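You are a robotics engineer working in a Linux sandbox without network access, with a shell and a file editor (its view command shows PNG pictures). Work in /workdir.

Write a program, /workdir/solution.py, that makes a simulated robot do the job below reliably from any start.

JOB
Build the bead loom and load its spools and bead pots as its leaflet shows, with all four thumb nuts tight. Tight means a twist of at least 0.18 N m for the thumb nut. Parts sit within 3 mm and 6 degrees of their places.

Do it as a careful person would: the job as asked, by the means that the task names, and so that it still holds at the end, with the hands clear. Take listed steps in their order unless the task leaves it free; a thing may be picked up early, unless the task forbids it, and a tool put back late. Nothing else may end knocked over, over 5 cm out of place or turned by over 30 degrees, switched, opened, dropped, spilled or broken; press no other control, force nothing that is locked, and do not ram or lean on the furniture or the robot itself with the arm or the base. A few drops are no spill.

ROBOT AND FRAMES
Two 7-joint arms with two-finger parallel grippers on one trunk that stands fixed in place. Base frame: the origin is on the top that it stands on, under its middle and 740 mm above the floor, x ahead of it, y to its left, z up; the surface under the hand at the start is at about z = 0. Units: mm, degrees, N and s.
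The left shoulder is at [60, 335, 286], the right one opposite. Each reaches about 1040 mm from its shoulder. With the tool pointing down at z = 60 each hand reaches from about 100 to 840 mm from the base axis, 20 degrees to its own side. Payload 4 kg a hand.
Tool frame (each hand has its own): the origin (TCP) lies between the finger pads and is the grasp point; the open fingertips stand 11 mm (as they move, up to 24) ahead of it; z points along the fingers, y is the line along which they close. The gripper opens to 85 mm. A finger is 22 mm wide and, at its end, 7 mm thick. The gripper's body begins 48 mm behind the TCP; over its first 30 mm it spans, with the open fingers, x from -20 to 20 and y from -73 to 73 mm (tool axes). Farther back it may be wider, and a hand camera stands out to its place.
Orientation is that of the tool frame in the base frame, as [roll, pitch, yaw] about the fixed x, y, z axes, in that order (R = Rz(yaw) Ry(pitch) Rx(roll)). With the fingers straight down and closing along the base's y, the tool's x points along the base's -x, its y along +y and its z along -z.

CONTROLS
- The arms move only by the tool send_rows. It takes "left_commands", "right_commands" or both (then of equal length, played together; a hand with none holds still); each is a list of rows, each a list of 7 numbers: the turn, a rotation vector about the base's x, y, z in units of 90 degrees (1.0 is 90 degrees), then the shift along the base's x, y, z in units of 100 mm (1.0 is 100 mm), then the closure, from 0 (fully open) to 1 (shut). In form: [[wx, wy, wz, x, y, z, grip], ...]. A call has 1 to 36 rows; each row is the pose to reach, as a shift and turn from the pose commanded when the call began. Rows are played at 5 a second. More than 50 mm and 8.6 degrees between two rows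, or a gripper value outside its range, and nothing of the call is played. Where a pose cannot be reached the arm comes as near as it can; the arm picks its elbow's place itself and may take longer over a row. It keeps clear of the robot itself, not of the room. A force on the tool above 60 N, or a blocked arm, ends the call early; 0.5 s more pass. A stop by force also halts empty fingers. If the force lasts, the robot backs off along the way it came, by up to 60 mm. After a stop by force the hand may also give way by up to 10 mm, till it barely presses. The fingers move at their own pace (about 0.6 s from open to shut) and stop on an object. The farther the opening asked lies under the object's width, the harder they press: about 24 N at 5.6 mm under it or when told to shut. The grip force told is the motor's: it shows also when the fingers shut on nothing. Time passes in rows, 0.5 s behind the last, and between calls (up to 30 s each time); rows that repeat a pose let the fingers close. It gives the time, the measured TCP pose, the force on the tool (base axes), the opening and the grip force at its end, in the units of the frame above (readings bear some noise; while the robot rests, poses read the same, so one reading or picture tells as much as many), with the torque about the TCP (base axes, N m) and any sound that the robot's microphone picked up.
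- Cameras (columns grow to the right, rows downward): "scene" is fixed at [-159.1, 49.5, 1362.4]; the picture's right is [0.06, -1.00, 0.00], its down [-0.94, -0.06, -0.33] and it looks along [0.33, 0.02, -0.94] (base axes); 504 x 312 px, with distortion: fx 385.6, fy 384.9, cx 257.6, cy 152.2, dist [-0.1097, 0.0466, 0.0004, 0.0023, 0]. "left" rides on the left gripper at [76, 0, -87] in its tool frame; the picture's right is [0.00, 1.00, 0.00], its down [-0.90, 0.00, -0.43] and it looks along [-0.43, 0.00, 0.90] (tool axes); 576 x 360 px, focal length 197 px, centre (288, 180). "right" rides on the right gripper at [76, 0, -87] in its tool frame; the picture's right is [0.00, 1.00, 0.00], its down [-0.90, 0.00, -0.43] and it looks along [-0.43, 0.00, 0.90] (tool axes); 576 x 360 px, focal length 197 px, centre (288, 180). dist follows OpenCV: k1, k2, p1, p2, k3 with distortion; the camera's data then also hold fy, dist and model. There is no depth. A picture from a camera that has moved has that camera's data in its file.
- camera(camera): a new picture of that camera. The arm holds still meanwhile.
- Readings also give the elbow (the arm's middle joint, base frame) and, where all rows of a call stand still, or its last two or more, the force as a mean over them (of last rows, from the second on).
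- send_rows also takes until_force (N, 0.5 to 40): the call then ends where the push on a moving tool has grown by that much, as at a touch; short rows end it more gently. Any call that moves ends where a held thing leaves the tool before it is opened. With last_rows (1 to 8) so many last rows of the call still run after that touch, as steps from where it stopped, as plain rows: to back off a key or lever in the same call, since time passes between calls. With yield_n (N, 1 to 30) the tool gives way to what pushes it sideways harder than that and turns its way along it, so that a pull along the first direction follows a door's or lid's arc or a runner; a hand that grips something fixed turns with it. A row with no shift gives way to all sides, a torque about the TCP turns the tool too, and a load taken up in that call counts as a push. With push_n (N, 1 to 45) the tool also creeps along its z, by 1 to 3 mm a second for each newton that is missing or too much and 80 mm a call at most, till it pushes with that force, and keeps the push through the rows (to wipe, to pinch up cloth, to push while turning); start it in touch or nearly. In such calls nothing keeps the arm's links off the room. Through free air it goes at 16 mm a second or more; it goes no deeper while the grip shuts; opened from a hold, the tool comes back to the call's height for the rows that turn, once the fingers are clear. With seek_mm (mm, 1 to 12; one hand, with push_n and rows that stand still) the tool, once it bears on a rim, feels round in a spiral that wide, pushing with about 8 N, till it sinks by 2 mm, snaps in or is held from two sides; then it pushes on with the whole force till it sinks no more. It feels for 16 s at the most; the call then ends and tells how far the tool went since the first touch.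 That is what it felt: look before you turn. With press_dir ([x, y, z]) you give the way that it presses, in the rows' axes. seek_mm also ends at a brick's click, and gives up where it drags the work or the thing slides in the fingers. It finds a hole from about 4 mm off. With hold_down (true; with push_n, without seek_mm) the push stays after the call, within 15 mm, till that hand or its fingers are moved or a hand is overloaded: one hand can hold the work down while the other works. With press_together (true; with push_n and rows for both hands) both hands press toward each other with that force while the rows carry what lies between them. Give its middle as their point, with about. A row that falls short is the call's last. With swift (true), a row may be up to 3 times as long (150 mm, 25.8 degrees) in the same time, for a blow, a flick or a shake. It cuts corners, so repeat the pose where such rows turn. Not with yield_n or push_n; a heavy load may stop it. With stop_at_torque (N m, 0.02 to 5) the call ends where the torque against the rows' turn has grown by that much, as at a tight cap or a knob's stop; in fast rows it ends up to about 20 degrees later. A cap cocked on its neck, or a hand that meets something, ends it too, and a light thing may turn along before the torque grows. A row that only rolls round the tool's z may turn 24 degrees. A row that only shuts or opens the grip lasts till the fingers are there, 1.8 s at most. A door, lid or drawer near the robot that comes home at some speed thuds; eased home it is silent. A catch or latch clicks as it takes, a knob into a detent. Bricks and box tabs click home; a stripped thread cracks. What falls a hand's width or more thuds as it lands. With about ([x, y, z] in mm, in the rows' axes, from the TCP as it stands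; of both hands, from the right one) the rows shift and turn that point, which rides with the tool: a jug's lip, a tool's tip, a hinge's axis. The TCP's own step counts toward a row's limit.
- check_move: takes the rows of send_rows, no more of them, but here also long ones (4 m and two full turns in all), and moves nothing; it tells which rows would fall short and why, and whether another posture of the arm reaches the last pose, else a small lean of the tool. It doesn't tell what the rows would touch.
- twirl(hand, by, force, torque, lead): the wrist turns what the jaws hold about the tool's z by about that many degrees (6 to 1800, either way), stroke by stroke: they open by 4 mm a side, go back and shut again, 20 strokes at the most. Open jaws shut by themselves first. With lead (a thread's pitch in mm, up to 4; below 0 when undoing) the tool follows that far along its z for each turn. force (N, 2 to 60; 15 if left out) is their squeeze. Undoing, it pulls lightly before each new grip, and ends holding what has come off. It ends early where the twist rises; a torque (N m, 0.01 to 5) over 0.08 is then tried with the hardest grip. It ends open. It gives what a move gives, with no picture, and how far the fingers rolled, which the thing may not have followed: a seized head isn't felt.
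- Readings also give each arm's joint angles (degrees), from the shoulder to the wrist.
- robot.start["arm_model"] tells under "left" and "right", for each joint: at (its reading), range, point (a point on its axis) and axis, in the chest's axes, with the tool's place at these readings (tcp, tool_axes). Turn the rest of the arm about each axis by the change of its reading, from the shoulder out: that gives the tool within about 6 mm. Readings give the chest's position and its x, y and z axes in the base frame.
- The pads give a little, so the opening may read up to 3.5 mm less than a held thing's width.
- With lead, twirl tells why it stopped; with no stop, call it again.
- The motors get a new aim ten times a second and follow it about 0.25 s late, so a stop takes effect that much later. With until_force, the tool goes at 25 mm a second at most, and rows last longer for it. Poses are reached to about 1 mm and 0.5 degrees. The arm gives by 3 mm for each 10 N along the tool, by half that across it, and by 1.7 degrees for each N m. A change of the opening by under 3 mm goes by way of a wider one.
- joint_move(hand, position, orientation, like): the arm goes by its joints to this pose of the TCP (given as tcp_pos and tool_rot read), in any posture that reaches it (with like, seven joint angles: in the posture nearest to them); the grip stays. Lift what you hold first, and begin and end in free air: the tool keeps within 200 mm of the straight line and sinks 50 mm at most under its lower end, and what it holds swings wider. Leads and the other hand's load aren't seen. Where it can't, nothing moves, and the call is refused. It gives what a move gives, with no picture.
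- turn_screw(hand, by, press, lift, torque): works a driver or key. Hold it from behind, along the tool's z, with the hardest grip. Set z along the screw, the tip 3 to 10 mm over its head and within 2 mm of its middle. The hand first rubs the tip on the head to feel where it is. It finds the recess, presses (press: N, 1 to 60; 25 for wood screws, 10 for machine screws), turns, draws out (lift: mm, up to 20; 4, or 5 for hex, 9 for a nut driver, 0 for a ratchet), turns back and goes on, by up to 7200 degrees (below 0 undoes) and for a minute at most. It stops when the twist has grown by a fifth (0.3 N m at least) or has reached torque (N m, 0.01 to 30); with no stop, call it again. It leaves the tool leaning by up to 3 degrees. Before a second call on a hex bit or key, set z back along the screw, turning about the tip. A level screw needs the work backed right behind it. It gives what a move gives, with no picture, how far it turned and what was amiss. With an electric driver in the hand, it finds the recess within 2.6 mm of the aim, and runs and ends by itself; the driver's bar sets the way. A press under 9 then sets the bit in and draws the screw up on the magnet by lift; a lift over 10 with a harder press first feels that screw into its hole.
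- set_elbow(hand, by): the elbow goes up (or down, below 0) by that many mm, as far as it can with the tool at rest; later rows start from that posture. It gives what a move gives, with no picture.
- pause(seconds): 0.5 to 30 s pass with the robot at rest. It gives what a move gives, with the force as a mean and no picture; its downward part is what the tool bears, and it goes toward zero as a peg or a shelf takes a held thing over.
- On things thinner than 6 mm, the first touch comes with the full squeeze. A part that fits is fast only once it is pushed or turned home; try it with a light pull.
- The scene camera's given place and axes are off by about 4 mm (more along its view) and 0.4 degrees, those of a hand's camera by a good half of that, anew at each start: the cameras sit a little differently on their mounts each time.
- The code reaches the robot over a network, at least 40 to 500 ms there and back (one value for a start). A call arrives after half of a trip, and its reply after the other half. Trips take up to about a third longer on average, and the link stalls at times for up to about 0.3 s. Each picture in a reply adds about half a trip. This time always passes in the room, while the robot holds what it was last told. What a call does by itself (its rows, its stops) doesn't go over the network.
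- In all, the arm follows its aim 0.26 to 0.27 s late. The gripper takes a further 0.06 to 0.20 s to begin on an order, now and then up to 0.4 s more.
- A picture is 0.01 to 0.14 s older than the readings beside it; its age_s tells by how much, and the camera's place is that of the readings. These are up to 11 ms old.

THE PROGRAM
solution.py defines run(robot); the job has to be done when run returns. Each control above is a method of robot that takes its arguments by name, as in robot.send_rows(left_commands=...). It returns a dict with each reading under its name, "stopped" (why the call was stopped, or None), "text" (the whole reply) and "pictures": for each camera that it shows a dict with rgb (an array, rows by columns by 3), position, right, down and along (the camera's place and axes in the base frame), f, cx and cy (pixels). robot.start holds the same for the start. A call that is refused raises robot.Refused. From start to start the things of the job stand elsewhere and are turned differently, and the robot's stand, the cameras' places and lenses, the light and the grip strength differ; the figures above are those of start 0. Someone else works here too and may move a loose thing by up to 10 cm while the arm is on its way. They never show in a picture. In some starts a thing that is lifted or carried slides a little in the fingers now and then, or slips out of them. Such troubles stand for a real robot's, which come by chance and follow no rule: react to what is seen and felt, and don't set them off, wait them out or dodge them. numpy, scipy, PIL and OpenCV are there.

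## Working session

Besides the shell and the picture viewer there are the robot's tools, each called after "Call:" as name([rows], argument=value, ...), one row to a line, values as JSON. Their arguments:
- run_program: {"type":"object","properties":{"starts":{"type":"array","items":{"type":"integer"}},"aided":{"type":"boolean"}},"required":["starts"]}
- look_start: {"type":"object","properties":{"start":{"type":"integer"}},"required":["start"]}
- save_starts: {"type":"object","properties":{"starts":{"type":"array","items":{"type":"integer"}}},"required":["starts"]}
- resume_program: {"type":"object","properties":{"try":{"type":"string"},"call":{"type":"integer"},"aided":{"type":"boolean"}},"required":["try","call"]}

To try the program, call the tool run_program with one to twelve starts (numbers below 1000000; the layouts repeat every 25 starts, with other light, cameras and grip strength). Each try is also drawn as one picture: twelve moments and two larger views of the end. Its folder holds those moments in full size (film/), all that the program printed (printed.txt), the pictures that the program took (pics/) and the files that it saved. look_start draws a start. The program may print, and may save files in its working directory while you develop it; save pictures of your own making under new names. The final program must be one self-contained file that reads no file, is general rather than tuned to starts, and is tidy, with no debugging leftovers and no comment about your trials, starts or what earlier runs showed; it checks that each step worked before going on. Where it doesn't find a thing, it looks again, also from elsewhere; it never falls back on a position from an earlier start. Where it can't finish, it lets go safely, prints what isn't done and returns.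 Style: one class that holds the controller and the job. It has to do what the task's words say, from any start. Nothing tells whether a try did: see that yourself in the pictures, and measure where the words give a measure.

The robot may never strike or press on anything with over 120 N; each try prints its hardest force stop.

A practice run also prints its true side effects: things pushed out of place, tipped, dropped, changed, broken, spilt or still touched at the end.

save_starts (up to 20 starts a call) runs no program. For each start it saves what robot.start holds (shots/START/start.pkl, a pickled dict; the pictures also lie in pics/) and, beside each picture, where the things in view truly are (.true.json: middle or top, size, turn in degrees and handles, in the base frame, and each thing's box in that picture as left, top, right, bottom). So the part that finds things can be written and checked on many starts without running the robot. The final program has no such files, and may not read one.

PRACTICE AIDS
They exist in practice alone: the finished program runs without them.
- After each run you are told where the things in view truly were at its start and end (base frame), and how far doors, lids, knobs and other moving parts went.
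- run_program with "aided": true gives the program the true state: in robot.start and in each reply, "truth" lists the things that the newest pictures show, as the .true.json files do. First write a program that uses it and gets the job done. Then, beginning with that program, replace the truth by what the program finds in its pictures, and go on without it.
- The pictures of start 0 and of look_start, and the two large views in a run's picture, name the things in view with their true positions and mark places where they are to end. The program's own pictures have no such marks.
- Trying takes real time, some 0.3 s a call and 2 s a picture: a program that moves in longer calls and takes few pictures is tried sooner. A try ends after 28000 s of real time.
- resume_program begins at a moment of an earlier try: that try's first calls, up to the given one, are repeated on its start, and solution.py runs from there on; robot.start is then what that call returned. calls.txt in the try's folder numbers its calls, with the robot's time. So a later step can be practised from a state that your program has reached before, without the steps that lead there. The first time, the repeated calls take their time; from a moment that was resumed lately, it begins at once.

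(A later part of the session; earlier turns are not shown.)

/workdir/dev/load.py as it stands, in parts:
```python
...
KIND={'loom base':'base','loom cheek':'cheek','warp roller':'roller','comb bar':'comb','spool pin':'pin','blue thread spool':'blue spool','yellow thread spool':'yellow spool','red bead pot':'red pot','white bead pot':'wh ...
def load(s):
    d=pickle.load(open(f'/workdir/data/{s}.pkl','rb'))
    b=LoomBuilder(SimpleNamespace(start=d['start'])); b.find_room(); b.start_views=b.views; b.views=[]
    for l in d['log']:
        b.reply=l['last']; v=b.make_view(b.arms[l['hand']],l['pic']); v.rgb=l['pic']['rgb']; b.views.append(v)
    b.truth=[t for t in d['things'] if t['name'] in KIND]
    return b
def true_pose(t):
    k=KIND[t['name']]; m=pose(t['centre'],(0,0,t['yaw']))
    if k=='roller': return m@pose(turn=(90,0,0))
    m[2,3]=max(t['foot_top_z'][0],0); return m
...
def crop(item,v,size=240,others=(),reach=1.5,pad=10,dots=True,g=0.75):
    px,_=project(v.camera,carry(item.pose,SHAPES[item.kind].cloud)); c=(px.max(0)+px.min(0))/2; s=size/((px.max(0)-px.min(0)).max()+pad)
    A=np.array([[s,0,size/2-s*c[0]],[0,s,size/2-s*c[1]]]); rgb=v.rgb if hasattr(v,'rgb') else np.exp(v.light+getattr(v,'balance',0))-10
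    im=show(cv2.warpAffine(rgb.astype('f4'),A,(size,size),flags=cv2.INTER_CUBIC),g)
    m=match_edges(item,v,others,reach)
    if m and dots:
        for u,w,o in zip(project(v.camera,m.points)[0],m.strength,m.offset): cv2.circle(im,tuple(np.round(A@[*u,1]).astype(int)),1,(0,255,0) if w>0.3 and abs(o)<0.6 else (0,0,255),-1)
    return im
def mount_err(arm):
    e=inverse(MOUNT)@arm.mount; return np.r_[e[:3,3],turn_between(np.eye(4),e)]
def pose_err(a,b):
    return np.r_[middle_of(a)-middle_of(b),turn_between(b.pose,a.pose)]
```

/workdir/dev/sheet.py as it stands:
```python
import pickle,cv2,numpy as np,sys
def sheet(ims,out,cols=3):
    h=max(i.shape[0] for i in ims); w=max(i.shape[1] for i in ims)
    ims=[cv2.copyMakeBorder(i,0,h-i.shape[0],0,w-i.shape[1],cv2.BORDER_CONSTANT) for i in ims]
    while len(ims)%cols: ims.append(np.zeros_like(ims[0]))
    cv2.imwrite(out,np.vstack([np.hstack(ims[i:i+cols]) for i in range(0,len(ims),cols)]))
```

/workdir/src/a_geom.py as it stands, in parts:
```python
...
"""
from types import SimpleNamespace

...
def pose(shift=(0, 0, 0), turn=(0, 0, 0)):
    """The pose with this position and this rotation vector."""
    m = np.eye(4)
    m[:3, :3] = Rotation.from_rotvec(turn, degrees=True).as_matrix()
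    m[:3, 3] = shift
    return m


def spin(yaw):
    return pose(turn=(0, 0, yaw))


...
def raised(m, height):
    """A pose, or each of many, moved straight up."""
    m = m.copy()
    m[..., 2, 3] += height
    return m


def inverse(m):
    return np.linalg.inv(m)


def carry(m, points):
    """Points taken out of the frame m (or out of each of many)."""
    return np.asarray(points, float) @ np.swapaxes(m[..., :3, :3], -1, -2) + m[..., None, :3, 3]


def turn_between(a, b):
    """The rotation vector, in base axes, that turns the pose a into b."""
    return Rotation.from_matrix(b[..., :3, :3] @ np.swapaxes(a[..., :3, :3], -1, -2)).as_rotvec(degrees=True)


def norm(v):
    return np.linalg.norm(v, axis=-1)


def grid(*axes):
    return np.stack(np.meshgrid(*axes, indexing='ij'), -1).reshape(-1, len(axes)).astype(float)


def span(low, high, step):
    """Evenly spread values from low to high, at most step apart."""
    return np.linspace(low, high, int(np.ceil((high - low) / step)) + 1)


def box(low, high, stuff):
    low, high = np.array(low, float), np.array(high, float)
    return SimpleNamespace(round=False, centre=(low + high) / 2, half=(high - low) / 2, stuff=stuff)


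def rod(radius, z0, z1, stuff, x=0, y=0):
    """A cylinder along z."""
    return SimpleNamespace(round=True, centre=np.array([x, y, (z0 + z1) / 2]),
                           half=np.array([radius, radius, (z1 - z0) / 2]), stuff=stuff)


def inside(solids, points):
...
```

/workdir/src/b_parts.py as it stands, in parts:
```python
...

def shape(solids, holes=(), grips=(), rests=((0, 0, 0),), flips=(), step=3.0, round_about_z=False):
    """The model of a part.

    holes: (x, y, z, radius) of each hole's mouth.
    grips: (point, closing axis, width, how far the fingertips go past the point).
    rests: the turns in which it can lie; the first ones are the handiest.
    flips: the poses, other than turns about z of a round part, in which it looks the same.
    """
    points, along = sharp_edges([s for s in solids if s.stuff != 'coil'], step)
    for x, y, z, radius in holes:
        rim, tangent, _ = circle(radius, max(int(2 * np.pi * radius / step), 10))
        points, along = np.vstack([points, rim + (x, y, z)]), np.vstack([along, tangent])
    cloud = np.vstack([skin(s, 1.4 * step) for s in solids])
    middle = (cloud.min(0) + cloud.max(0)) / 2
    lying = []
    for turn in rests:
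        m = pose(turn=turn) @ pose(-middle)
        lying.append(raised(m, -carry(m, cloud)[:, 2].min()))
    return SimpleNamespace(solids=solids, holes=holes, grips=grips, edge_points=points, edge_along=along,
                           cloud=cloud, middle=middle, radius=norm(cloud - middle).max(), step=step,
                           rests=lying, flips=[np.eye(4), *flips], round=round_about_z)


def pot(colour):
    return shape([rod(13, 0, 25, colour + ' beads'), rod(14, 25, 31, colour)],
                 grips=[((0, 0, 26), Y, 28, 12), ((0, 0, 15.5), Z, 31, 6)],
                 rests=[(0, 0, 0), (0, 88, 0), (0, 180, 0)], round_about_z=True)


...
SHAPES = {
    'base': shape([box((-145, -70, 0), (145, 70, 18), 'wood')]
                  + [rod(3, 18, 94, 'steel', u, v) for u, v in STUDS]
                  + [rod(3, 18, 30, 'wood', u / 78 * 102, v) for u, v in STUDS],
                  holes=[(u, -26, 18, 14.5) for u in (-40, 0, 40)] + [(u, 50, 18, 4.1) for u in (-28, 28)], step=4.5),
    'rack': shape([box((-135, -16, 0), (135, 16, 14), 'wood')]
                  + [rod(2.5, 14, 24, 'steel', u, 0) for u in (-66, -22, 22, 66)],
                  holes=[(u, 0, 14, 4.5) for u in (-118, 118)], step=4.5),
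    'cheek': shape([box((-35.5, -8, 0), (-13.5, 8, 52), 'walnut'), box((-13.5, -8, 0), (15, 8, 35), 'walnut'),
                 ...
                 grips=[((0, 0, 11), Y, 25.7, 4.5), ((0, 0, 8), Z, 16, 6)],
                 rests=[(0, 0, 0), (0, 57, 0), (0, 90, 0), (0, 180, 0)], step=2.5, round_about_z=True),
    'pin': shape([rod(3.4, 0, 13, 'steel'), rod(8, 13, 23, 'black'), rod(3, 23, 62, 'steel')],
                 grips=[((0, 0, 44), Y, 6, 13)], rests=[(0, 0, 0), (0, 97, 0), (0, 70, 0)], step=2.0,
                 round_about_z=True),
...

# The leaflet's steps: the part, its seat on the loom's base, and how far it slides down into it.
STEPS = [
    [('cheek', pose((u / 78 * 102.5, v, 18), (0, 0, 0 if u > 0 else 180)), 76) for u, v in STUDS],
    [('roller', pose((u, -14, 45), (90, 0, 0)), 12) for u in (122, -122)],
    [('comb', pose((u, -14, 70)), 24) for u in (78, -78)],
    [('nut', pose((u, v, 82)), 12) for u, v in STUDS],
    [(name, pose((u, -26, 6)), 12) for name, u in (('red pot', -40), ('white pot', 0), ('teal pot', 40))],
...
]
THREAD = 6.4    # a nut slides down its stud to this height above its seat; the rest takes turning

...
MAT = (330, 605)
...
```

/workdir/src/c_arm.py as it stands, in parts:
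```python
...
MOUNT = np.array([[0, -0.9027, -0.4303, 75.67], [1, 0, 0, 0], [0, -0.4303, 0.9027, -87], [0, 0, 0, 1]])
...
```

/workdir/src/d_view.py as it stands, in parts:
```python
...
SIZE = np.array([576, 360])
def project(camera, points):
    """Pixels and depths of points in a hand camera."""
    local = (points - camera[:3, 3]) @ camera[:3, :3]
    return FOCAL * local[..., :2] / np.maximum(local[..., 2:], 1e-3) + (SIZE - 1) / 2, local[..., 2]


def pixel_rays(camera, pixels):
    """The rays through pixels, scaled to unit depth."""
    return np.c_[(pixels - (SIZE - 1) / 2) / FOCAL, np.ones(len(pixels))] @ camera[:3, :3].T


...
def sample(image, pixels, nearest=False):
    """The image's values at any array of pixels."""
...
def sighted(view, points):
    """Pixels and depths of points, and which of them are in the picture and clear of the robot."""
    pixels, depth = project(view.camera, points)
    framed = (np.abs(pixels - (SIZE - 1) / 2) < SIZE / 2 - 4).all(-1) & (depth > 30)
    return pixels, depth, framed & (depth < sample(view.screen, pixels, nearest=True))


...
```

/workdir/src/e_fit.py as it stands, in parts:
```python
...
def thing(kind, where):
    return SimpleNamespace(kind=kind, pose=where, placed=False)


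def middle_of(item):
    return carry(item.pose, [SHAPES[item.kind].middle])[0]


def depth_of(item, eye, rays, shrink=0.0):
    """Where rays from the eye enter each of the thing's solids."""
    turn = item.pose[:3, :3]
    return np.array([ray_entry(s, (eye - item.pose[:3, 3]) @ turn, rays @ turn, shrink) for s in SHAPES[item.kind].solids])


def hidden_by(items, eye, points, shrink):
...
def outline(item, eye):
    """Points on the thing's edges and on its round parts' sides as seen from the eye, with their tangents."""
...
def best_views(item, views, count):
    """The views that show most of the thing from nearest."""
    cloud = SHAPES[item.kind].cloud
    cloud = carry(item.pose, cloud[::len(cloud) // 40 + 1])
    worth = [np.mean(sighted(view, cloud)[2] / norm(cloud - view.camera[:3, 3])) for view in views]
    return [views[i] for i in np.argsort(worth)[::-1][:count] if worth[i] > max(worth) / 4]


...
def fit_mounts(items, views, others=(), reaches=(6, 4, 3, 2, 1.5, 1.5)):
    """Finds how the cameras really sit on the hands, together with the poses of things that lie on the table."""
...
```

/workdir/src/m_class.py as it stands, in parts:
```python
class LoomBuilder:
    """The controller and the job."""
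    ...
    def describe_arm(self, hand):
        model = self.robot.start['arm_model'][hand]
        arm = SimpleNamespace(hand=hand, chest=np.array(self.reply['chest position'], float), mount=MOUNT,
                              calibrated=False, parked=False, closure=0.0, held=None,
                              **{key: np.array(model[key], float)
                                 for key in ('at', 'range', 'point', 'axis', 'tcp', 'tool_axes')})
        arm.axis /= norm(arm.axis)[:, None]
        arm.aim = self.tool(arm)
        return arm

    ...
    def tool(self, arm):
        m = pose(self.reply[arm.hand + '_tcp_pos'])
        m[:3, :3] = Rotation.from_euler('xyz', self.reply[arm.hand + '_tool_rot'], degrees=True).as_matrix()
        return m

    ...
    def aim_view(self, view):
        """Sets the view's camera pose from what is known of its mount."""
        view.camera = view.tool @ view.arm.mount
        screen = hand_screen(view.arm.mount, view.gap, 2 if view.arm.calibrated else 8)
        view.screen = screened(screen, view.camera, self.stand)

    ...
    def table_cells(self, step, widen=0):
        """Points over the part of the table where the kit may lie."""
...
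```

View /workdir/v/a.png

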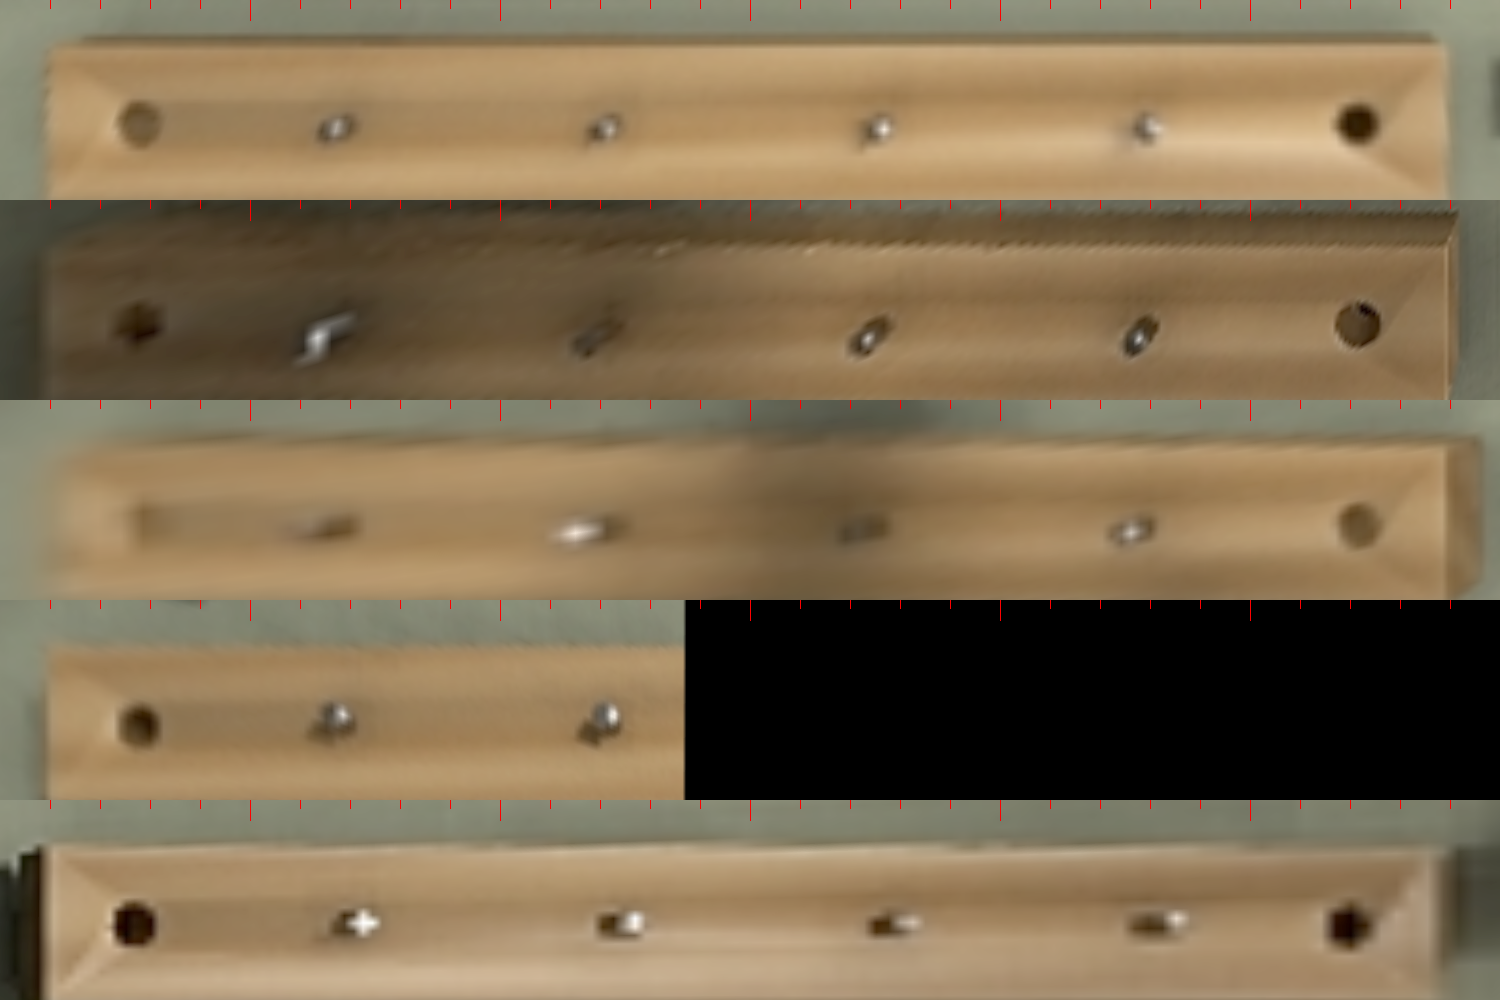

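```bash
cd /workdir && python3 - <<'EOF'
p='src/b_parts.py'; s=open(p).read()
s=s.replace("""shape([box((-135, -16, 0), (135, 16, 14), 'wood')]
                  + [rod(2.5, 14, 24, 'steel', u, 0) for u in (-66, -22, 22, 66)],
                  holes=[(u, 0, 14, 4.5) for u in (-118, 118)], step=4.5),""","""shape([box((-140, -16, 0), (140, 16, 14), 'wood')]
                  + [rod(2.3, 14, 20, 'steel', u, 0) for u in (-81, -27, 27, 81)],
                  holes=[(u, 0, 14, 4.1) for u in (-122, 122)], flips=[spin(180)], step=4.5),""")
s=s.replace("rod(13, 0, 25, colour + ' beads')","rod(13, 0, 25, colour)")
s=s.replace("""# The leaflet's steps:""","""# Each stuff's brightness, red less green and green less blue (logarithms, from the green mat's), and their spread.
COLOURS = {
    'mat': ((-0.2, 0, 0), (0.7, 0.03, 0.04)),
    'grey mat': ((0, 0.06, -0.04), (0.7, 0.03, 0.05)),
    'wood': ((-0.1, 0.23, 0.18), (0.6, 0.045, 0.07)),
    'walnut': ((-0.8, 0.44, 0.21), (0.6, 0.075, 0.11)),
    'brass': ((-0.45, 0.23, 0.54), (0.7, 0.05, 0.12)),
    'steel': ((-0.35, 0.08, -0.02), (0.5, 0.06, 0.11)),
    'coil': ((-0.3, 0.14, 0), (0.4, 0.05, 0.08)),
    'black': ((-1.15, 0.06, -0.08), (0.35, 0.04, 0.08)),
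    'white': ((0.3, 0.065, -0.095), (0.4, 0.02, 0.03)),
    'yellow': ((-0.3, 0.28, 0.78), (0.5, 0.04, 0.2)),
    'red': ((-0.7, 1.0, 0), (0.5, 0.3, 0.07)),
    'teal': ((-0.55, -0.7, -0.12), (0.45, 0.25, 0.06)),
    'blue': ((-0.8, -0.3, -0.5), (0.55, 0.12, 0.12)),
}

# The leaflet's steps:""")
s=s.replace("THREAD = 6.4","KIT = Counter(kind for step in STEPS for kind, _, _ in step)\nTHREAD = 6.4")
open(p,'w').write(s)
p='src/a_geom.py'; s=open(p).read()
s=s.replace("from types import","from collections import Counter\nfrom types import")
open(p,'w').write(s)
p='src/m_class.py'; s=open(p).read()
s=s.replace("calibrated=False,","calibrated=False, tint=np.array([4.75, -0.03, 0.18]),")
open(p,'w').write(s)
EOF
cat > src/f_find.py <<'EOF'
# ---------------------------------------------------------------- finding things

CELL, LAYER = 2.5, 4.0
TONES = np.array([[1 / 3, 1, 0], [1 / 3, -1, 1], [1 / 3, 0, -1]], np.float32)


def mat_tint(views, corner):
    """The green mat's colour in these views, which all other colours are told from."""
    cells = grid(corner[0] - span(8, MAT[0] - 8, 10), corner[1] - span(8, MAT[1] - 8, 10), [0])
    tones = []
    for view in views:
        pixels, _, clear = sighted(view, cells)
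        tones.append(sample(view.light, pixels)[clear] @ TONES)
    tones = np.vstack(tones)
    tones = tones[(np.abs(tones[:, 1] + 0.04) < 0.11) & (tones[:, 0] > 3.8)]
    return np.median(tones, 0) if len(tones) > 100 else None


def likeness(view, light, stuff):
    """How much these pixel values look like the stuff, from 0 to 1."""
    mean, spread = np.array(COLOURS[stuff], np.float32)
    apart = light @ (TONES / spread) - ((view.arm.tint + mean) / spread).astype(np.float32)
    return 1 / (1 + (np.einsum('...k,...k', apart, apart) / 5) ** 2)


class TableMaps:
    """What the views agree on in level layers over a stretch of the table: edges and colours."""

    def __init__(self, views, low, high):
        self.views = views
        self.xs, self.ys = np.arange(low[0], high[0], CELL), np.arange(low[1], high[1], CELL)
        self.smooth = [cv2.GaussianBlur(view.light, (0, 0), 0.7) for view in views]
        self.layers = {}

    def layer(self, level):
        if level not in self.layers:
            cells = grid(self.xs, self.ys, [level * LAYER]).astype(np.float32)
            sums, total = np.zeros((2 + len(COLOURS), len(cells)), np.float32), np.zeros(len(cells), np.float32)
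            for view, light in zip(self.views, self.smooth):
                distance = norm(cells - view.camera[:3, 3].astype(np.float32))
                shown = np.flatnonzero(distance < 520)
                shown = shown[sighted(view, cells[shown])[2]]
                if len(shown):
                    around = cells[shown] + 1.5 * np.array([X, -X, Y, -Y])[:, None]
                    values = sample(light, project(view.camera, around)[0])
                    dx, dy = values[0] - values[1], values[2] - values[3]
                    xx, yy, xy = (np.einsum('nk,nk->n', a, b) for a, b in ((dx, dx), (dy, dy), (dx, dy)))
                    weight = (250 / np.maximum(distance[shown], 200)) ** 3
                    edges = [(xx - yy) / (xx + yy + 0.03), 2 * xy / (xx + yy + 0.03)]
                    mean = values.mean(0)
                    sums[:, shown] += weight * np.array(edges + [likeness(view, mean, stuff) for stuff in COLOURS])
                    total[shown] += weight
            maps = (sums / (total + 0.1)).reshape(-1, len(self.xs), len(self.ys))
            self.layers[level] = dict(zip(['along y', 'aslant', *COLOURS], maps))
        return self.layers[level]

    def weighted_sum(self, name, points, weights):
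        """The sum of a map's values at the points, for every shift of the points from cell to cell."""
        total = np.zeros((len(self.xs), len(self.ys)), np.float32)
        rows, columns = total.shape
        for (i, j, level), weight in zip(np.round(points / (CELL, CELL, LAYER)).astype(int), weights):
            if abs(i) < rows and abs(j) < columns:
                source = self.layer(max(level, 0))[name][max(i, 0):rows + min(i, 0), max(j, 0):columns + min(j, 0)]
                total[max(-i, 0):rows + min(-i, 0), max(-j, 0):columns + min(-j, 0)] += np.float32(weight) * source
        return total

    def likely_poses(self, kind, rest, count):
        """The places and headings at which a thing lying in this way matches the maps best."""
        item, above = thing(kind, rest), np.array([0.1, 0.1, 400])
        points, along = outline(item, above)
        level = np.flatnonzero(np.abs(along[:, 2]) < 0.7)
        level = level[np.linspace(0, len(level) - 1, min(len(level), 60)).astype(int)]
        points, heading = points[level], np.arctan2(along[level, 1], along[level, 0])
        patches = {stuff: spots[::len(spots) // 8 + 1] for stuff, spots in top_patches(item).items()}
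        if SHAPES[kind].round and abs(rest[2, 2]) > 0.99:
            yaws = [0]
        else:
            yaws = span(0, 360, np.degrees(4 / SHAPES[kind].radius))[:-1]
            if any(np.allclose(rest @ flip, spin(180) @ rest, atol=0.1) for flip in SHAPES[kind].flips):
                yaws = yaws[yaws < 180]
        best, best_yaw = np.zeros((2, len(self.xs), len(self.ys)), np.float32)
        for yaw in yaws:
            turned, double = carry(spin(yaw), points), 2 * (heading + np.radians(yaw))
            edges = (self.weighted_sum('along y', turned, -np.cos(double) / len(points))
                     + self.weighted_sum('aslant', turned, -np.sin(double) / len(points)))
            colour = sum(self.weighted_sum(stuff, carry(spin(yaw), spots), np.full(len(spots), 1 / len(spots)))
                         for stuff, spots in patches.items()) / len(patches)
            score = colour * (edges + 0.1)
            best_yaw[score > best] = yaw
            best = np.maximum(best, score)
        i, j = np.nonzero((best == ndimage.maximum_filter(best, 7)) & (best > 0.04))
        order = np.argsort(-best[i, j])[:count]
        return [(best[a, b], pose((self.xs[a], self.ys[b], 0), (0, 0, best_yaw[a, b])) @ rest) for a, b in zip(i[order], j[order])]

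    def odd_spots(self):
        """Places where something lies that is neither a mat nor wood."""
        layer = self.layer(1)
        seen = sum(layer[stuff] for stuff in COLOURS)
        plain = layer['mat'] + layer['grey mat'] + layer['wood']
        i, j = np.nonzero(ndimage.binary_opening(plain < 0.2 * seen, np.ones((2, 2))))
        return np.c_[self.xs[i], self.ys[j]]


def top_patches(item):
    """For each stuff, points just under the thing's surface where it shows from above."""
    model = SHAPES[item.kind]
    cloud = carry(item.pose, model.cloud)
    step = max(model.radius / 30, 1)
    spots = grid(*(span(cloud[:, k].min(), cloud[:, k].max(), step) for k in (0, 1)), [0])
    eye = np.array([0.1, 0.1, 1e4])
    depth = depth_of(item, eye, spots - eye, 1.5)
    spots[:, 2] = eye[2] * (1 - depth.min(0))
    stuffs = np.array([s.stuff for s in model.solids])[depth.argmin(0)]
    shown = np.isfinite(spots[:, 2])
    return {stuff: spots[shown & (stuffs == stuff)] for stuff in set(stuffs[shown])
            if np.sum(shown & (stuffs == stuff)) > 0.03 * shown.sum()}


def colour_match(item, views, others):
    """How well the thing's colours agree with the pictures, from 0 to 1."""
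    model = SHAPES[item.kind]
    cloud = carry(item.pose, model.cloud)
    stuffs = np.array([s.stuff for s in model.solids])
    found = {}
    for view in views:
        eye, pixels = view.camera[:3, 3], project(view.camera, cloud)[0].clip(0, SIZE)
        step = max(np.sqrt(np.ptp(pixels, axis=0).prod() / 900), 1)
        rays = pixel_rays(view.camera, grid(*(span(pixels[:, k].min(), pixels[:, k].max(), step) for k in (0, 1))))
        depth = depth_of(item, eye, rays, 0.8)
        hit = np.isfinite(depth.min(0))
        points, solid = eye + rays[hit] * depth.min(0)[hit, None], depth.argmin(0)[hit]
        pixels, _, clear = sighted(view, points)
        clear &= ~hidden_by(others, eye, points, -1.0)
        for stuff in set(stuffs[solid[clear]]):
            light = sample(view.light, pixels[clear & (stuffs[solid] == stuff)])
            found.setdefault(stuff, []).extend(likeness(view, light, stuff))
    share = np.sqrt([len(values) for values in found.values()])
    return float(np.prod([np.mean(values) + 0.02 for values in found.values()] ** (share / share.sum()))) if found else 0.0


def judged(item, views, others, spread=LYING, **options):
    """The thing fitted to its best views, with a score from 0 to 1 for being there."""
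    views = best_views(item, views, 6)
    others = [o for o in others if o.pose is not None]
    item = fit(item, views, others, spread, **options)
    item.colour = colour_match(item, views, others) if item.seen else 0.0
    item.score = item.support * np.sqrt(item.colour)
    return item


def overlap(a, b):
    """Whether two things take up the same room."""
    if norm(middle_of(a) - middle_of(b)) > SHAPES[a.kind].radius + SHAPES[b.kind].radius:
        return False
    return any(inside(SHAPES[q.kind].solids, carry(inverse(q.pose) @ p.pose, SHAPES[p.kind].core)).mean() > 0.2
               for p, q in ((a, b), (b, a)))


EOF
python3 - <<'EOF'
p='/workdir/src/b_parts.py'; s=open(p).read()
s=s.replace("""    middle = (cloud.min(0) + cloud.max(0)) / 2
""","""    middle = (cloud.min(0) + cloud.max(0)) / 2
    core = grid(*(span(low + 1, high - 1, step) for low, high in zip(cloud.min(0), cloud.max(0))))
""")
s=s.replace("cloud=cloud, middle=middle,","cloud=cloud, core=core[inside(solids, core)], middle=middle,\n                          ")
open(p,'w').write(s)
EOF
cat > dev/t5.py <<'EOF'
exec(open('/workdir/dev/load.py').read())
for s in map(int,sys.argv[1:]):
    b=load(s); t0=time.time()
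    for arm in b.arms.values():
        tint=mat_tint([v for v in b.views+b.start_views if v.arm is arm],b.corner)
        if tint is not None: arm.tint=tint
    cells=b.table_cells(30); low,high=cells.min(0)-30,cells.max(0)+30
    M=TableMaps(b.views,b.corner-MAT-20,b.corner+20); P=M.likely_poses('base',SHAPES['base'].rests[0],3); t1=time.time()
    base=thing('base',P[0][1]); fit_mounts([base],b.views)
    for v in b.views: v.arm.calibrated=True; b.aim_view(v)
    T=[thing(KIND[t['name']],true_pose(t)) for t in b.truth]
    print(s,'base',[round(float(p[0]),2) for p in P],pose_err(base,T[0]),round(t1-t0,1))
    M=TableMaps(b.views,low,high)
    for kind in ['rack',*KIT]:
        t1=time.time(); P=M.likely_poses(kind,SHAPES[kind].rests[0],KIT[kind]+3); t2=time.time()
        F=[judged(thing(kind,p),b.views,[base]) for _,p in P]
        print(f'  {kind:12s} {t2-t1:.1f} {time.time()-t2:.1f}',' '.join(f"[{p[0]:.2f} s{f.support:.2f} c{f.colour:.2f}{'*' if any(t.kind==kind and norm(middle_of(t)-middle_of(f))<2 for t in T) else ''}]" for p,f in zip(P,F)))
EOF
python3 dev/t5.py 1 8
```

```text
1 base [0.49, 0.33, 0.32] [0.14 0.04 0.   0.   0.   0.11] 1.6
  rack         1.5 0.2 [0.57 s0.82 c0.84] [0.45 s0.56 c0.71] [0.37 s0.56 c0.68]
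  cheek        1.5 0.2 [0.50 s0.70 c0.87*] [0.41 s0.72 c0.83*] [0.39 s0.67 c0.82*] [0.32 s0.71 c0.73*] [0.19 s0.36 c0.56] [0.18 s0.33 c0.71] [0.17 s0.33 c0.65]
  roller       1.3 0.2 [0.45 s0.69 c0.89*] [0.35 s0.63 c0.84*] [0.16 s0.29 c0.54] [0.15 s0.26 c0.25] [0.15 s0.30 c0.44]
  comb         0.3 0.2 [0.48 s0.69 c0.82*] [0.47 s0.61 c0.72*] [0.27 s0.51 c0.55] [0.27 s0.49 c0.57] [0.27 s0.49 c0.60]
  nut          0.0 0.1 [0.65 s0.71 c0.77] [0.60 s0.67 c0.88] [0.53 s0.70 c0.67] [0.21 s0.46 c0.51] [0.12 s0.00 c0.00] [0.12 s0.00 c0.00] [0.12 s0.00 c0.00]
  red pot      0.3 0.1 [0.63 s0.73 c0.85*] [0.11 s0.36 c0.20] [0.10 s0.41 c0.21] [0.09 s0.15 c0.41]
  white pot    0.0 0.1 [0.67 s0.63 c0.87*] [0.46 s0.47 c0.45] [0.39 s0.52 c0.39] [0.27 s0.26 c0.86]
  teal pot     0.0 0.1 [0.61 s0.70 c0.82*] [0.10 s0.63 c0.18] [0.06 s0.52 c0.08] [0.06 s0.13 c0.23]
  pin          0.5 0.2 [0.37 s0.66 c0.86*] [0.35 s0.67 c0.82*] [0.33 s0.35 c0.83] [0.28 s0.35 c0.76] [0.24 s0.34 c0.70]
  blue spool   0.0 0.1 [0.59 s0.70 c0.80*] [0.55 s0.71 c0.15] [0.51 s0.40 c0.24] [0.23 s0.23 c0.24]
  yellow spool 0.0 0.1 [0.59 s0.70 c0.15] [0.55 s0.71 c0.71*] [0.51 s0.40 c0.16] [0.23 s0.23 c0.18]
8 base [0.47, 0.31, 0.28] [ 0.43  0.14  0.    0.   -0.   -0.12] 1.6
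  rack         1.7 0.2 [0.49 s0.76 c0.78] [0.39 s0.44 c0.66] [0.37 s0.22 c0.10]
  cheek        1.9 0.2 [0.51 s0.71 c0.87*] [0.44 s0.72 c0.73*] [0.42 s0.70 c0.88*] [0.41 s0.76 c0.81*] [0.19 s0.32 c0.67] [0.16 s0.31 c0.54] [0.15 s0.39 c0.57]
  roller       1.4 0.2 [0.48 s0.71 c0.91*] [0.42 s0.67 c0.87*] [0.17 s0.28 c0.45] [0.14 s0.25 c0.28] [0.14 s0.24 c0.43]
  comb         0.3 0.2 [0.47 s0.73 c0.82*] [0.45 s0.70 c0.73*] [0.28 s0.40 c0.57] [0.28 s0.53 c0.62] [0.28 s0.42 c0.60]
  nut          0.0 0.1 [0.64 s0.76 c0.81] [0.62 s0.73 c0.78] [0.47 s0.57 c0.63*] [0.23 s0.33 c0.44] [0.14 s0.00 c0.00] [0.14 s0.00 c0.00] [0.13 s0.00 c0.00]
  red pot      0.3 0.1 [0.71 s0.68 c0.87*] [0.13 s0.43 c0.20] [0.10 s0.32 c0.20] [0.09 s0.39 c0.21]
  white pot    0.0 0.1 [0.55 s0.61 c0.79*] [0.40 s0.44 c0.43] [0.38 s0.43 c0.44] [0.25 s0.23 c0.99]
  teal pot     0.0 0.1 [0.66 s0.75 c0.84*] [0.11 s0.61 c0.19] [0.06 s0.43 c0.08] [0.06 s0.44 c0.09]
  pin          0.6 0.2 [0.42 s0.72 c0.67*] [0.34 s0.33 c0.85] [0.34 s0.34 c0.78] [0.34 s0.36 c0.82] [0.31 s0.71 c0.52*]
  blue spool   0.0 0.2 [0.62 s0.71 c0.16] [0.58 s0.73 c0.81*] [0.37 s0.42 c0.21] [0.22 s0.21 c0.25]
  yellow spool 0.0 0.2 [0.62 s0.71 c0.77*] [0.58 s0.73 c0.14] [0.37 s0.42 c0.15] [0.22 s0.21 c0.19]
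```

```bash
cd /workdir && cat >> src/f_find.py <<'EOF'
def settled(item, views, others):
    """The thing judged as it lies and as if it leaned on something, whichever fits clearly better."""
    lying = judged(item, views, others)
    leaning = judged(lying, views, others, LOOSE)
    lowest = carry(leaning.pose, SHAPES[item.kind].cloud)[:, 2].min()
    leaning.score -= 0.04 + max(-1.5 - lowest, 0) / 20
    return max(lying, leaning, key=lambda t: t.score)


def find_things(maps, wanted, known):
    """Looks in the maps for the wanted number of each kind; first as they usually lie, then in any way."""
    found = []

    def choose(candidates, least):
        for item in sorted(candidates, key=lambda t: -t.score):
            lacking = wanted[item.kind] - sum(t.kind == item.kind for t in found)
            if item.score > least and lacking > 0 and not any(overlap(item, t) for t in known + found):
                found.append(item)

    def propose(kind, rests, count):
        poses = sorted((p for rest in rests for p in maps.likely_poses(kind, rest, 40)), key=lambda p: -p[0])
        items = (thing(kind, where) for _, where in poses)
        return islice((t for t in items if not any(overlap(t, other) for other in known + found)), count)

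    for kind in sorted(+wanted, key=lambda k: -SHAPES[k].radius):
        candidates = [judged(t, maps.views, known + found) for t in propose(kind, SHAPES[kind].rests[:1], wanted[kind] + 6)]
        choose([settled(t, maps.views, known + found) for t in candidates if t.score > 0.4], SURE)
    candidates = []
    for kind in wanted - Counter(t.kind for t in found):
        rests = [raised(rest, lift) for rest in SHAPES[kind].rests + SHAPES[kind].leans for lift in (0, 8, 16)]
        candidates += [settled(t, maps.views, known + found) for t in propose(kind, rests, 40)]
    choose(candidates, LIKELY)
    return found


EOF
python3 - <<'EOF'
p='/workdir/src/f_find.py'; s=open(p).read()
s=s.replace("CELL, LAYER = 2.5, 4.0\n","CELL, LAYER = 2.5, 4.0\nSURE, LIKELY = 0.52, 0.42       # scores at which a thing counts as found\n")
open(p,'w').write(s)
p='/workdir/src/a_geom.py'; s=open(p).read()
s=s.replace("from types import","from itertools import islice\nfrom types import")
open(p,'w').write(s)
p='/workdir/src/b_parts.py'; s=open(p).read()
s=s.replace("rests=((0, 0, 0),), flips=()","rests=((0, 0, 0),), leans=(), flips=()")
s=s.replace("""the first ones are the handiest.
""","""the first ones are the handiest.
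    leans: the turns in which it may lean on something.
""")
s=s.replace("for turn in rests:","for turn in (*rests, *leans):")
s=s.replace("rests=lying,","rests=lying[:len(rests)], leans=lying[len(rests):],\n                          ")
s=s.replace("rests=[(0, 0, 0), (0, 57, 0), (0, 90, 0), (0, 180, 0)], step=2.5,","rests=[(0, 0, 0), (0, 57, 0), (0, 90, 0), (0, 180, 0)], leans=[(0, 28, 0), (0, 140, 0)],\n                 step=2.5,")
s=s.replace("rests=[(0, 0, 0), (0, 97, 0), (0, 70, 0)], step=2.0,","rests=[(0, 0, 0), (0, 97, 0)], leans=[(0, 72, 0), (0, 45, 0)], step=2.0,")
open(p,'w').write(s)
EOF
cat > dev/t6.py <<'EOF'
exec(open('/workdir/dev/load.py').read())
for s in map(int,sys.argv[1:]):
    b=load(s); t0=time.time()
    for arm in b.arms.values():
        tint=mat_tint([v for v in b.views+b.start_views if v.arm is arm],b.corner)
        if tint is not None: arm.tint=tint
    cells=b.table_cells(30); low,high=cells.min(0)-30,cells.max(0)+30
    M=TableMaps(b.views,b.corner-MAT-20,b.corner+20); P=M.likely_poses('base',SHAPES['base'].rests[0],3)
    base=thing('base',P[0][1]); fit_mounts([base],b.views)
    for v in b.views: v.arm.calibrated=True; b.aim_view(v)
    T=[thing(KIND[t['name']],true_pose(t)) for t in b.truth]; tilts=[t['tilt'] for t in b.truth]
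    M=TableMaps(b.views,low,high); F=find_things(M,KIT+Counter(rack=1),[base])
    miss=KIT+Counter(rack=1)-Counter(f.kind for f in F)
    bad=[(t.kind,middle_of(t).round()) for t,tl in zip(T[1:],tilts[1:]) if not any(f.kind==t.kind and norm((middle_of(t)-middle_of(f))[:2])<(2 if not tl else 8) for f in F)]
    def tilt(f): return np.degrees(np.arccos(np.clip((f.pose[:3,:3]@SHAPES[f.kind].rests[0][:3,:3].T)[2,2],-1,1)))
    odd=[f for f in F if f.score<0.54 or tilt(f)>1 or abs(middle_of(f)[2]-SHAPES[f.kind].rests[0][2,3]-(SHAPES[f.kind].rests[0][:3,:3]@SHAPES[f.kind].middle)[2])>1]
    print(s,f'{time.time()-t0:.0f}s base {P[0][0]:.2f}/{P[1][0]:.2f}',dict(miss),bad,' '.join(f"[{f.kind} {middle_of(f).round().astype(int).tolist()} t{tilt(f):.0f} {f.score:.2f}]" for f in odd),flush=True)
    pickle.dump(dict(things=[base]+F,corner=b.corner,odd=M.odd_spots(),mounts={h:a.mount for h,a in b.arms.items()}),open(f'/workdir/data/found{s}.pkl','wb'))
EOF
(OMP_NUM_THREADS=1 OPENBLAS_NUM_THREADS=1 python3 dev/t6.py $(seq 0 2 24) > v/o1.txt 2>&1 &  OMP_NUM_THREADS=1 OPENBLAS_NUM_THREADS=1 python3 dev/t6.py $(seq 1 2 24) > v/o2.txt 2>&1; wait); cat v/o1.txt v/o2.txt | sort -n
```

```text
0 32s base 0.44/0.33 {} [] [nut [219, -46, 12] t62 0.64] [pin [160, -90, 31] t0 0.50] [pin [84, 180, 31] t0 0.44]
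1 31s base 0.49/0.33 {'nut': 1} [] [nut [200, 413, 7] t5 0.63] [comb [109, 23, 10] t0 0.52]
2 19s base 0.48/0.34 {} [] [teal pot [582, 760, 15] t0 0.43]
3 16s base 0.54/0.36 {} [] 
4 14s base 0.57/0.33 {} [] [pin [142, 230, 31] t0 0.54]
5 27s base 0.48/0.34 {} [] [pin [466, 428, 31] t0 0.53] [white pot [159, 434, 16] t0 0.51] [nut [154, 25, 8] t0 0.47]
6 22s base 0.49/0.38 {} [] [nut [171, 352, 8] t0 0.50]
7 24s base 0.50/0.31 {} [] [nut [210, 507, 9] t5 0.57] [pin [-11, 388, 31] t0 0.47] [pin [213, 226, 7] t89 0.46]
8 31s base 0.47/0.31 {} [] [white pot [480, 376, 16] t2 0.55] [nut [144, 30, 11] t27 0.60] [pin [91, 117, 31] t0 0.51] [nut [159, 98, 23] t2 0.51]
9 22s base 0.55/0.34 {} [] [roller [528, 92, 12] t0 0.53] [teal pot [265, 664, 15] t0 0.53] [pin [108, 451, 31] t0 0.44]
10 46s base 0.36/0.29 {} [] [roller [271, -79, 13] t0 0.55] [red pot [377, -102, 15] t0 0.53] [nut [180, 132, 22] t1 0.61] [roller [380, 335, 12] t0 0.51] [pin [297, -183, 31] t0 0.51] [nut [63, -56, 8] t0 0.50] [comb [490, -198, 10] t0 0.48]
11 14s base 0.44/0.33 {} [] 
12 34s base 0.47/0.33 {'pin': 1} [('pin', array([129., 146.,  31.]))] [roller [183, -63, 12] t0 0.53] [teal pot [471, 26, 16] t0 0.54] [nut [418, -81, 8] t0 0.54] [nut [160, 377, 8] t0 0.53] [nut [262, 66, 8] t0 0.53] [pin [303, -105, 31] t0 0.48] [cheek [544, -66, 26] t0 0.48]
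13 33s base 0.51/0.35 {} [] [roller [434, 132, 12] t0 0.53] [teal pot [328, 709, 15] t180 0.53] [nut [158, 264, 8] t0 0.49] [nut [226, 500, 21] t1 0.49] [pin [171, 415, 31] t0 0.43]
14 31s base 0.37/0.30 {} [] [nut [270, 234, 8] t180 0.55] [pin [139, 48, 31] t0 0.51]
15 23s base 0.46/0.30 {} [] [nut [416, 539, 8] t4 0.63] [pin [61, 255, 31] t0 0.46]
16 20s base 0.38/0.32 {} [] [nut [215, 535, 23] t5 0.62]
17 32s base 0.50/0.32 {'nut': 1, 'pin': 1} [('pin', array([ 32., 124.,  31.]))] [nut [404, 488, 8] t6 0.65] [nut [128, 280, 8] t6 0.63]
18 62s base 0.39/0.31 {'teal pot': 1, 'pin': 2} [('pin', array([137., 382.,  31.])), ('pin', array([152., 252.,  31.])), ('red pot', array([473., 323.,  15.])), ('teal pot', array([476., 399.,  15.]))] [cheek [347, 261, 26] t0 0.53] [nut [242, 565, 7] t2 0.55] [nut [107, 669, 8] t0 0.53] [comb [429, 185, 9] t0 0.52] [cheek [77, 596, 26] t0 0.51] [roller [373, 311, 12] t0 0.49] [cheek [169, 312, 26] t0 0.48] [yellow spool [463, 546, 18] t0 0.47] [roller [238, 686, 12] t0 0.47] [blue spool [224, 240, 18] t0 0.47] [comb [442, 761, 9] t0 0.46] [white pot [468, 452, 16] t0 0.46] [red pot [474, 325, 16] t0 0.44]
19 28s base 0.51/0.36 {'pin': 2} [('pin', array([104., 556.,  31.])), ('pin', array([ 47., 186.,  31.]))] [teal pot [481, 600, 14] t2 0.59] [nut [351, 656, 8] t4 0.66] [nut [142, 296, 8] t0 0.51]
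20 58s base 0.49/0.34 {'comb': 1, 'nut': 1, 'pin': 1} [('pin', array([123., 399.,  31.])), ('comb', array([148., 157.,  10.]))] [cheek [176, 615, 26] t0 0.52] [red pot [474, 315, 16] t0 0.52] [white pot [470, 521, 15] t0 0.53] [nut [206, 711, 9] t4 0.53] [cheek [509, 129, 26] t0 0.51] [roller [347, 166, 12] t0 0.51] [nut [276, 602, 8] t9 0.51] [roller [396, 602, 12] t0 0.51] [nut [475, 210, 8] t0 0.50] [yellow spool [507, 649, 18] t0 0.50] [cheek [42, 657, 26] t0 0.49] [blue spool [210, 101, 19] t4 0.46] [cheek [57, 189, 26] t0 0.45] [teal pot [480, 397, 15] t180 0.44] [pin [257, 150, 31] t0 0.44]
21 14s base 0.47/0.32 {} [] [pin [165, -50, 31] t0 0.53]
22 22s base 0.45/0.31 {} [] [nut [162, 295, 22] t1 0.56] [nut [227, 411, 8] t180 0.56]
23 64s base 0.47/0.33 {'comb': 1, 'pin': 2, 'blue spool': 1} [('pin', array([ 74., 190.,  31.])), ('comb', array([ 487., -163.,   10.])), ('pin', array([95., 12., 31.])), ('blue spool', array([ 479., -108.,   18.]))] [comb [293, 375, 9] t0 0.52] [nut [121, 198, 9] t7 0.53] [yellow spool [262, 299, 18] t0 0.51] [nut [489, 149, 8] t0 0.50] [cheek [283, -135, 26] t0 0.49] [white pot [407, 386, 16] t0 0.49] [roller [434, 319, 12] t0 0.47] [red pot [468, 5, 16] t0 0.46] [cheek [284, -203, 26] t0 0.45] [nut [155, 38, 8] t0 0.44] [teal pot [468, 91, 16] t0 0.44] [nut [110, -38, 8] t0 0.43] [roller [378, -148, 12] t0 0.42]
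24 21s base 0.51/0.35 {} [] [nut [211, -6, 22] t1 0.55]
```

```bash
cd /workdir && cat > dev/t7.py <<'EOF'
exec(open('/workdir/dev/load.py').read())
for s in range(25):
    d=pickle.load(open(f'/workdir/data/{s}.pkl','rb')); F=pickle.load(open(f'/workdir/data/found{s}.pkl','rb'))
    b=LoomBuilder(SimpleNamespace(start=d['start'])); out=[]
    for h,a in b.arms.items():
        p=d['start']['pictures'][h]; C=np.eye(4); C[:3,:3]=np.array([p['right'],p['down'],p['along']]).T; C[:3,3]=p['position']
        m=inverse(b.tool(a))@C; a.mount=F['mounts'][h]
        out.append(f"{h[0]}{sum(l['hand']==h for l in d['log']):2d} f{p['f']:.1f} {p['cx']},{p['cy']} {'D' if 'dist' in p else ''} {m[:3,3].round(1)} {turn_between(MOUNT,m).round(1)} cal {mount_err(a).round(1)}")
    print(s,' | '.join(out)) if s in (0,1,3,10,12,18,20,23) else 0
print(list(p))
EOF
python3 dev/t7.py
```

```text
0 l 3 f196.6 288.0,180.0  [ 76.2   0.9 -87. ] [-0. -0.  0.] cal [ 0. -0.  0.  0.  0.  0.] | r13 f196.6 288.0,180.0  [ 75.8  -0.2 -86.7] [-0.1  0.  -0. ] cal [ 2.2 -1.5  1.4  0.   0.1  0. ]
1 l 4 f196.6 288.0,180.0  [ 75.3  -1.2 -87.2] [-0.1 -0.1  0.1] cal [ 0.7 -1.8 -0.3  0.1  0.  -0. ] | r12 f196.6 288.0,180.0  [ 75.9   0.1 -86.7] [-0.1 -0.1 -0. ] cal [ 2.   0.   1.1 -0.   0.1  0. ]
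3 l 6 f196.6 288.0,180.0  [ 76.8   0.8 -87.1] [0. 0. 0.] cal [-0.2  1.  -1.3 -0.1  0.   0. ] | r11 f196.6 288.0,180.0  [ 75.6  -0.  -86.9] [0.1 0.  0. ] cal [-2.  -0.5 -0.4  0.  -0.1 -0.1]
10 l 7 f196.6 288.0,180.0  [ 75.    1.2 -87. ] [-0.1  0.  -0.1] cal [-1.8  0.8 -1.  -0.  -0.1  0. ] | r10 f196.6 288.0,180.0  [ 75.6  -0.  -86.9] [-0.   0.1 -0.1] cal [ 0.3 -1.   7.1  0.   0.  -0.1]
12 l 8 f196.6 288.0,180.0  [ 76.6   0.  -87. ] [-0.1 -0.  -0. ] cal [-1.3  1.6 -1.7 -0.  -0.2 -0.1] | r10 f196.6 288.0,180.0  [ 75.5   0.  -87. ] [-0.  -0.1 -0. ] cal [-2.2  0.6 -5.1  0.  -0.1 -0.1]
18 l15 f196.6 288.0,180.0  [ 76.4   0.7 -87.1] [-0.2  0.  -0.1] cal [-0.9 -1.6  5.9  0.1  0.1 -0. ] | r 0 f196.6 288.0,180.0  [ 75.9   0.2 -86.8] [-0.2  0.  -0.1] cal [ 0. -0.  0.  0.  0.  0.]
20 l16 f196.6 288.0,180.0  [ 76.    1.  -87.2] [ 0.  0. -0.] cal [ 0.3 -0.6  1.8  0.   0.  -0. ] | r 0 f196.6 288.0,180.0  [ 75.8  -0.2 -86.9] [ 0.   0.  -0.1] cal [ 0. -0.  0.  0.  0.  0.]
23 l 0 f196.6 288.0,180.0  [ 75.   -0.5 -87.3] [-0.1 -0.   0. ] cal [ 0. -0.  0.  0.  0.  0.] | r16 f196.6 288.0,180.0  [ 75.9  -0.  -86.8] [-0.  -0.1  0. ] cal [-1.1  0.9  1.2 -0.1 -0.1 -0.1]
['position', 'right', 'down', 'along', 'f', 'cx', 'cy', 'age_s', 'rgb']
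```

```bash
cd /workdir && cat > dev/t8.py <<'EOF'
exec(open('/workdir/dev/load.py').read())
ims=[]
for s in (18,20,23,10):
    b=load(s); F=pickle.load(open(f'/workdir/data/found{s}.pkl','rb'))
    for h,a in b.arms.items(): a.mount=F['mounts'][h]
    for v in b.views: b.aim_view(v)
    T=[thing(KIND[t['name']],true_pose(t)) for t in b.truth]
    for k in ('cheek','blue spool','pin'):
        t=[x for x in T if x.kind==k][0]; ims+=[crop(t,v,200) for v in best_views(t,b.views,3)]
        while len(ims)%3: ims.append(ims[-1]*0)
sheet(ims,'/workdir/v/a.png',9)
EOF
python3 dev/t8.py
```

```text
(no output)
```

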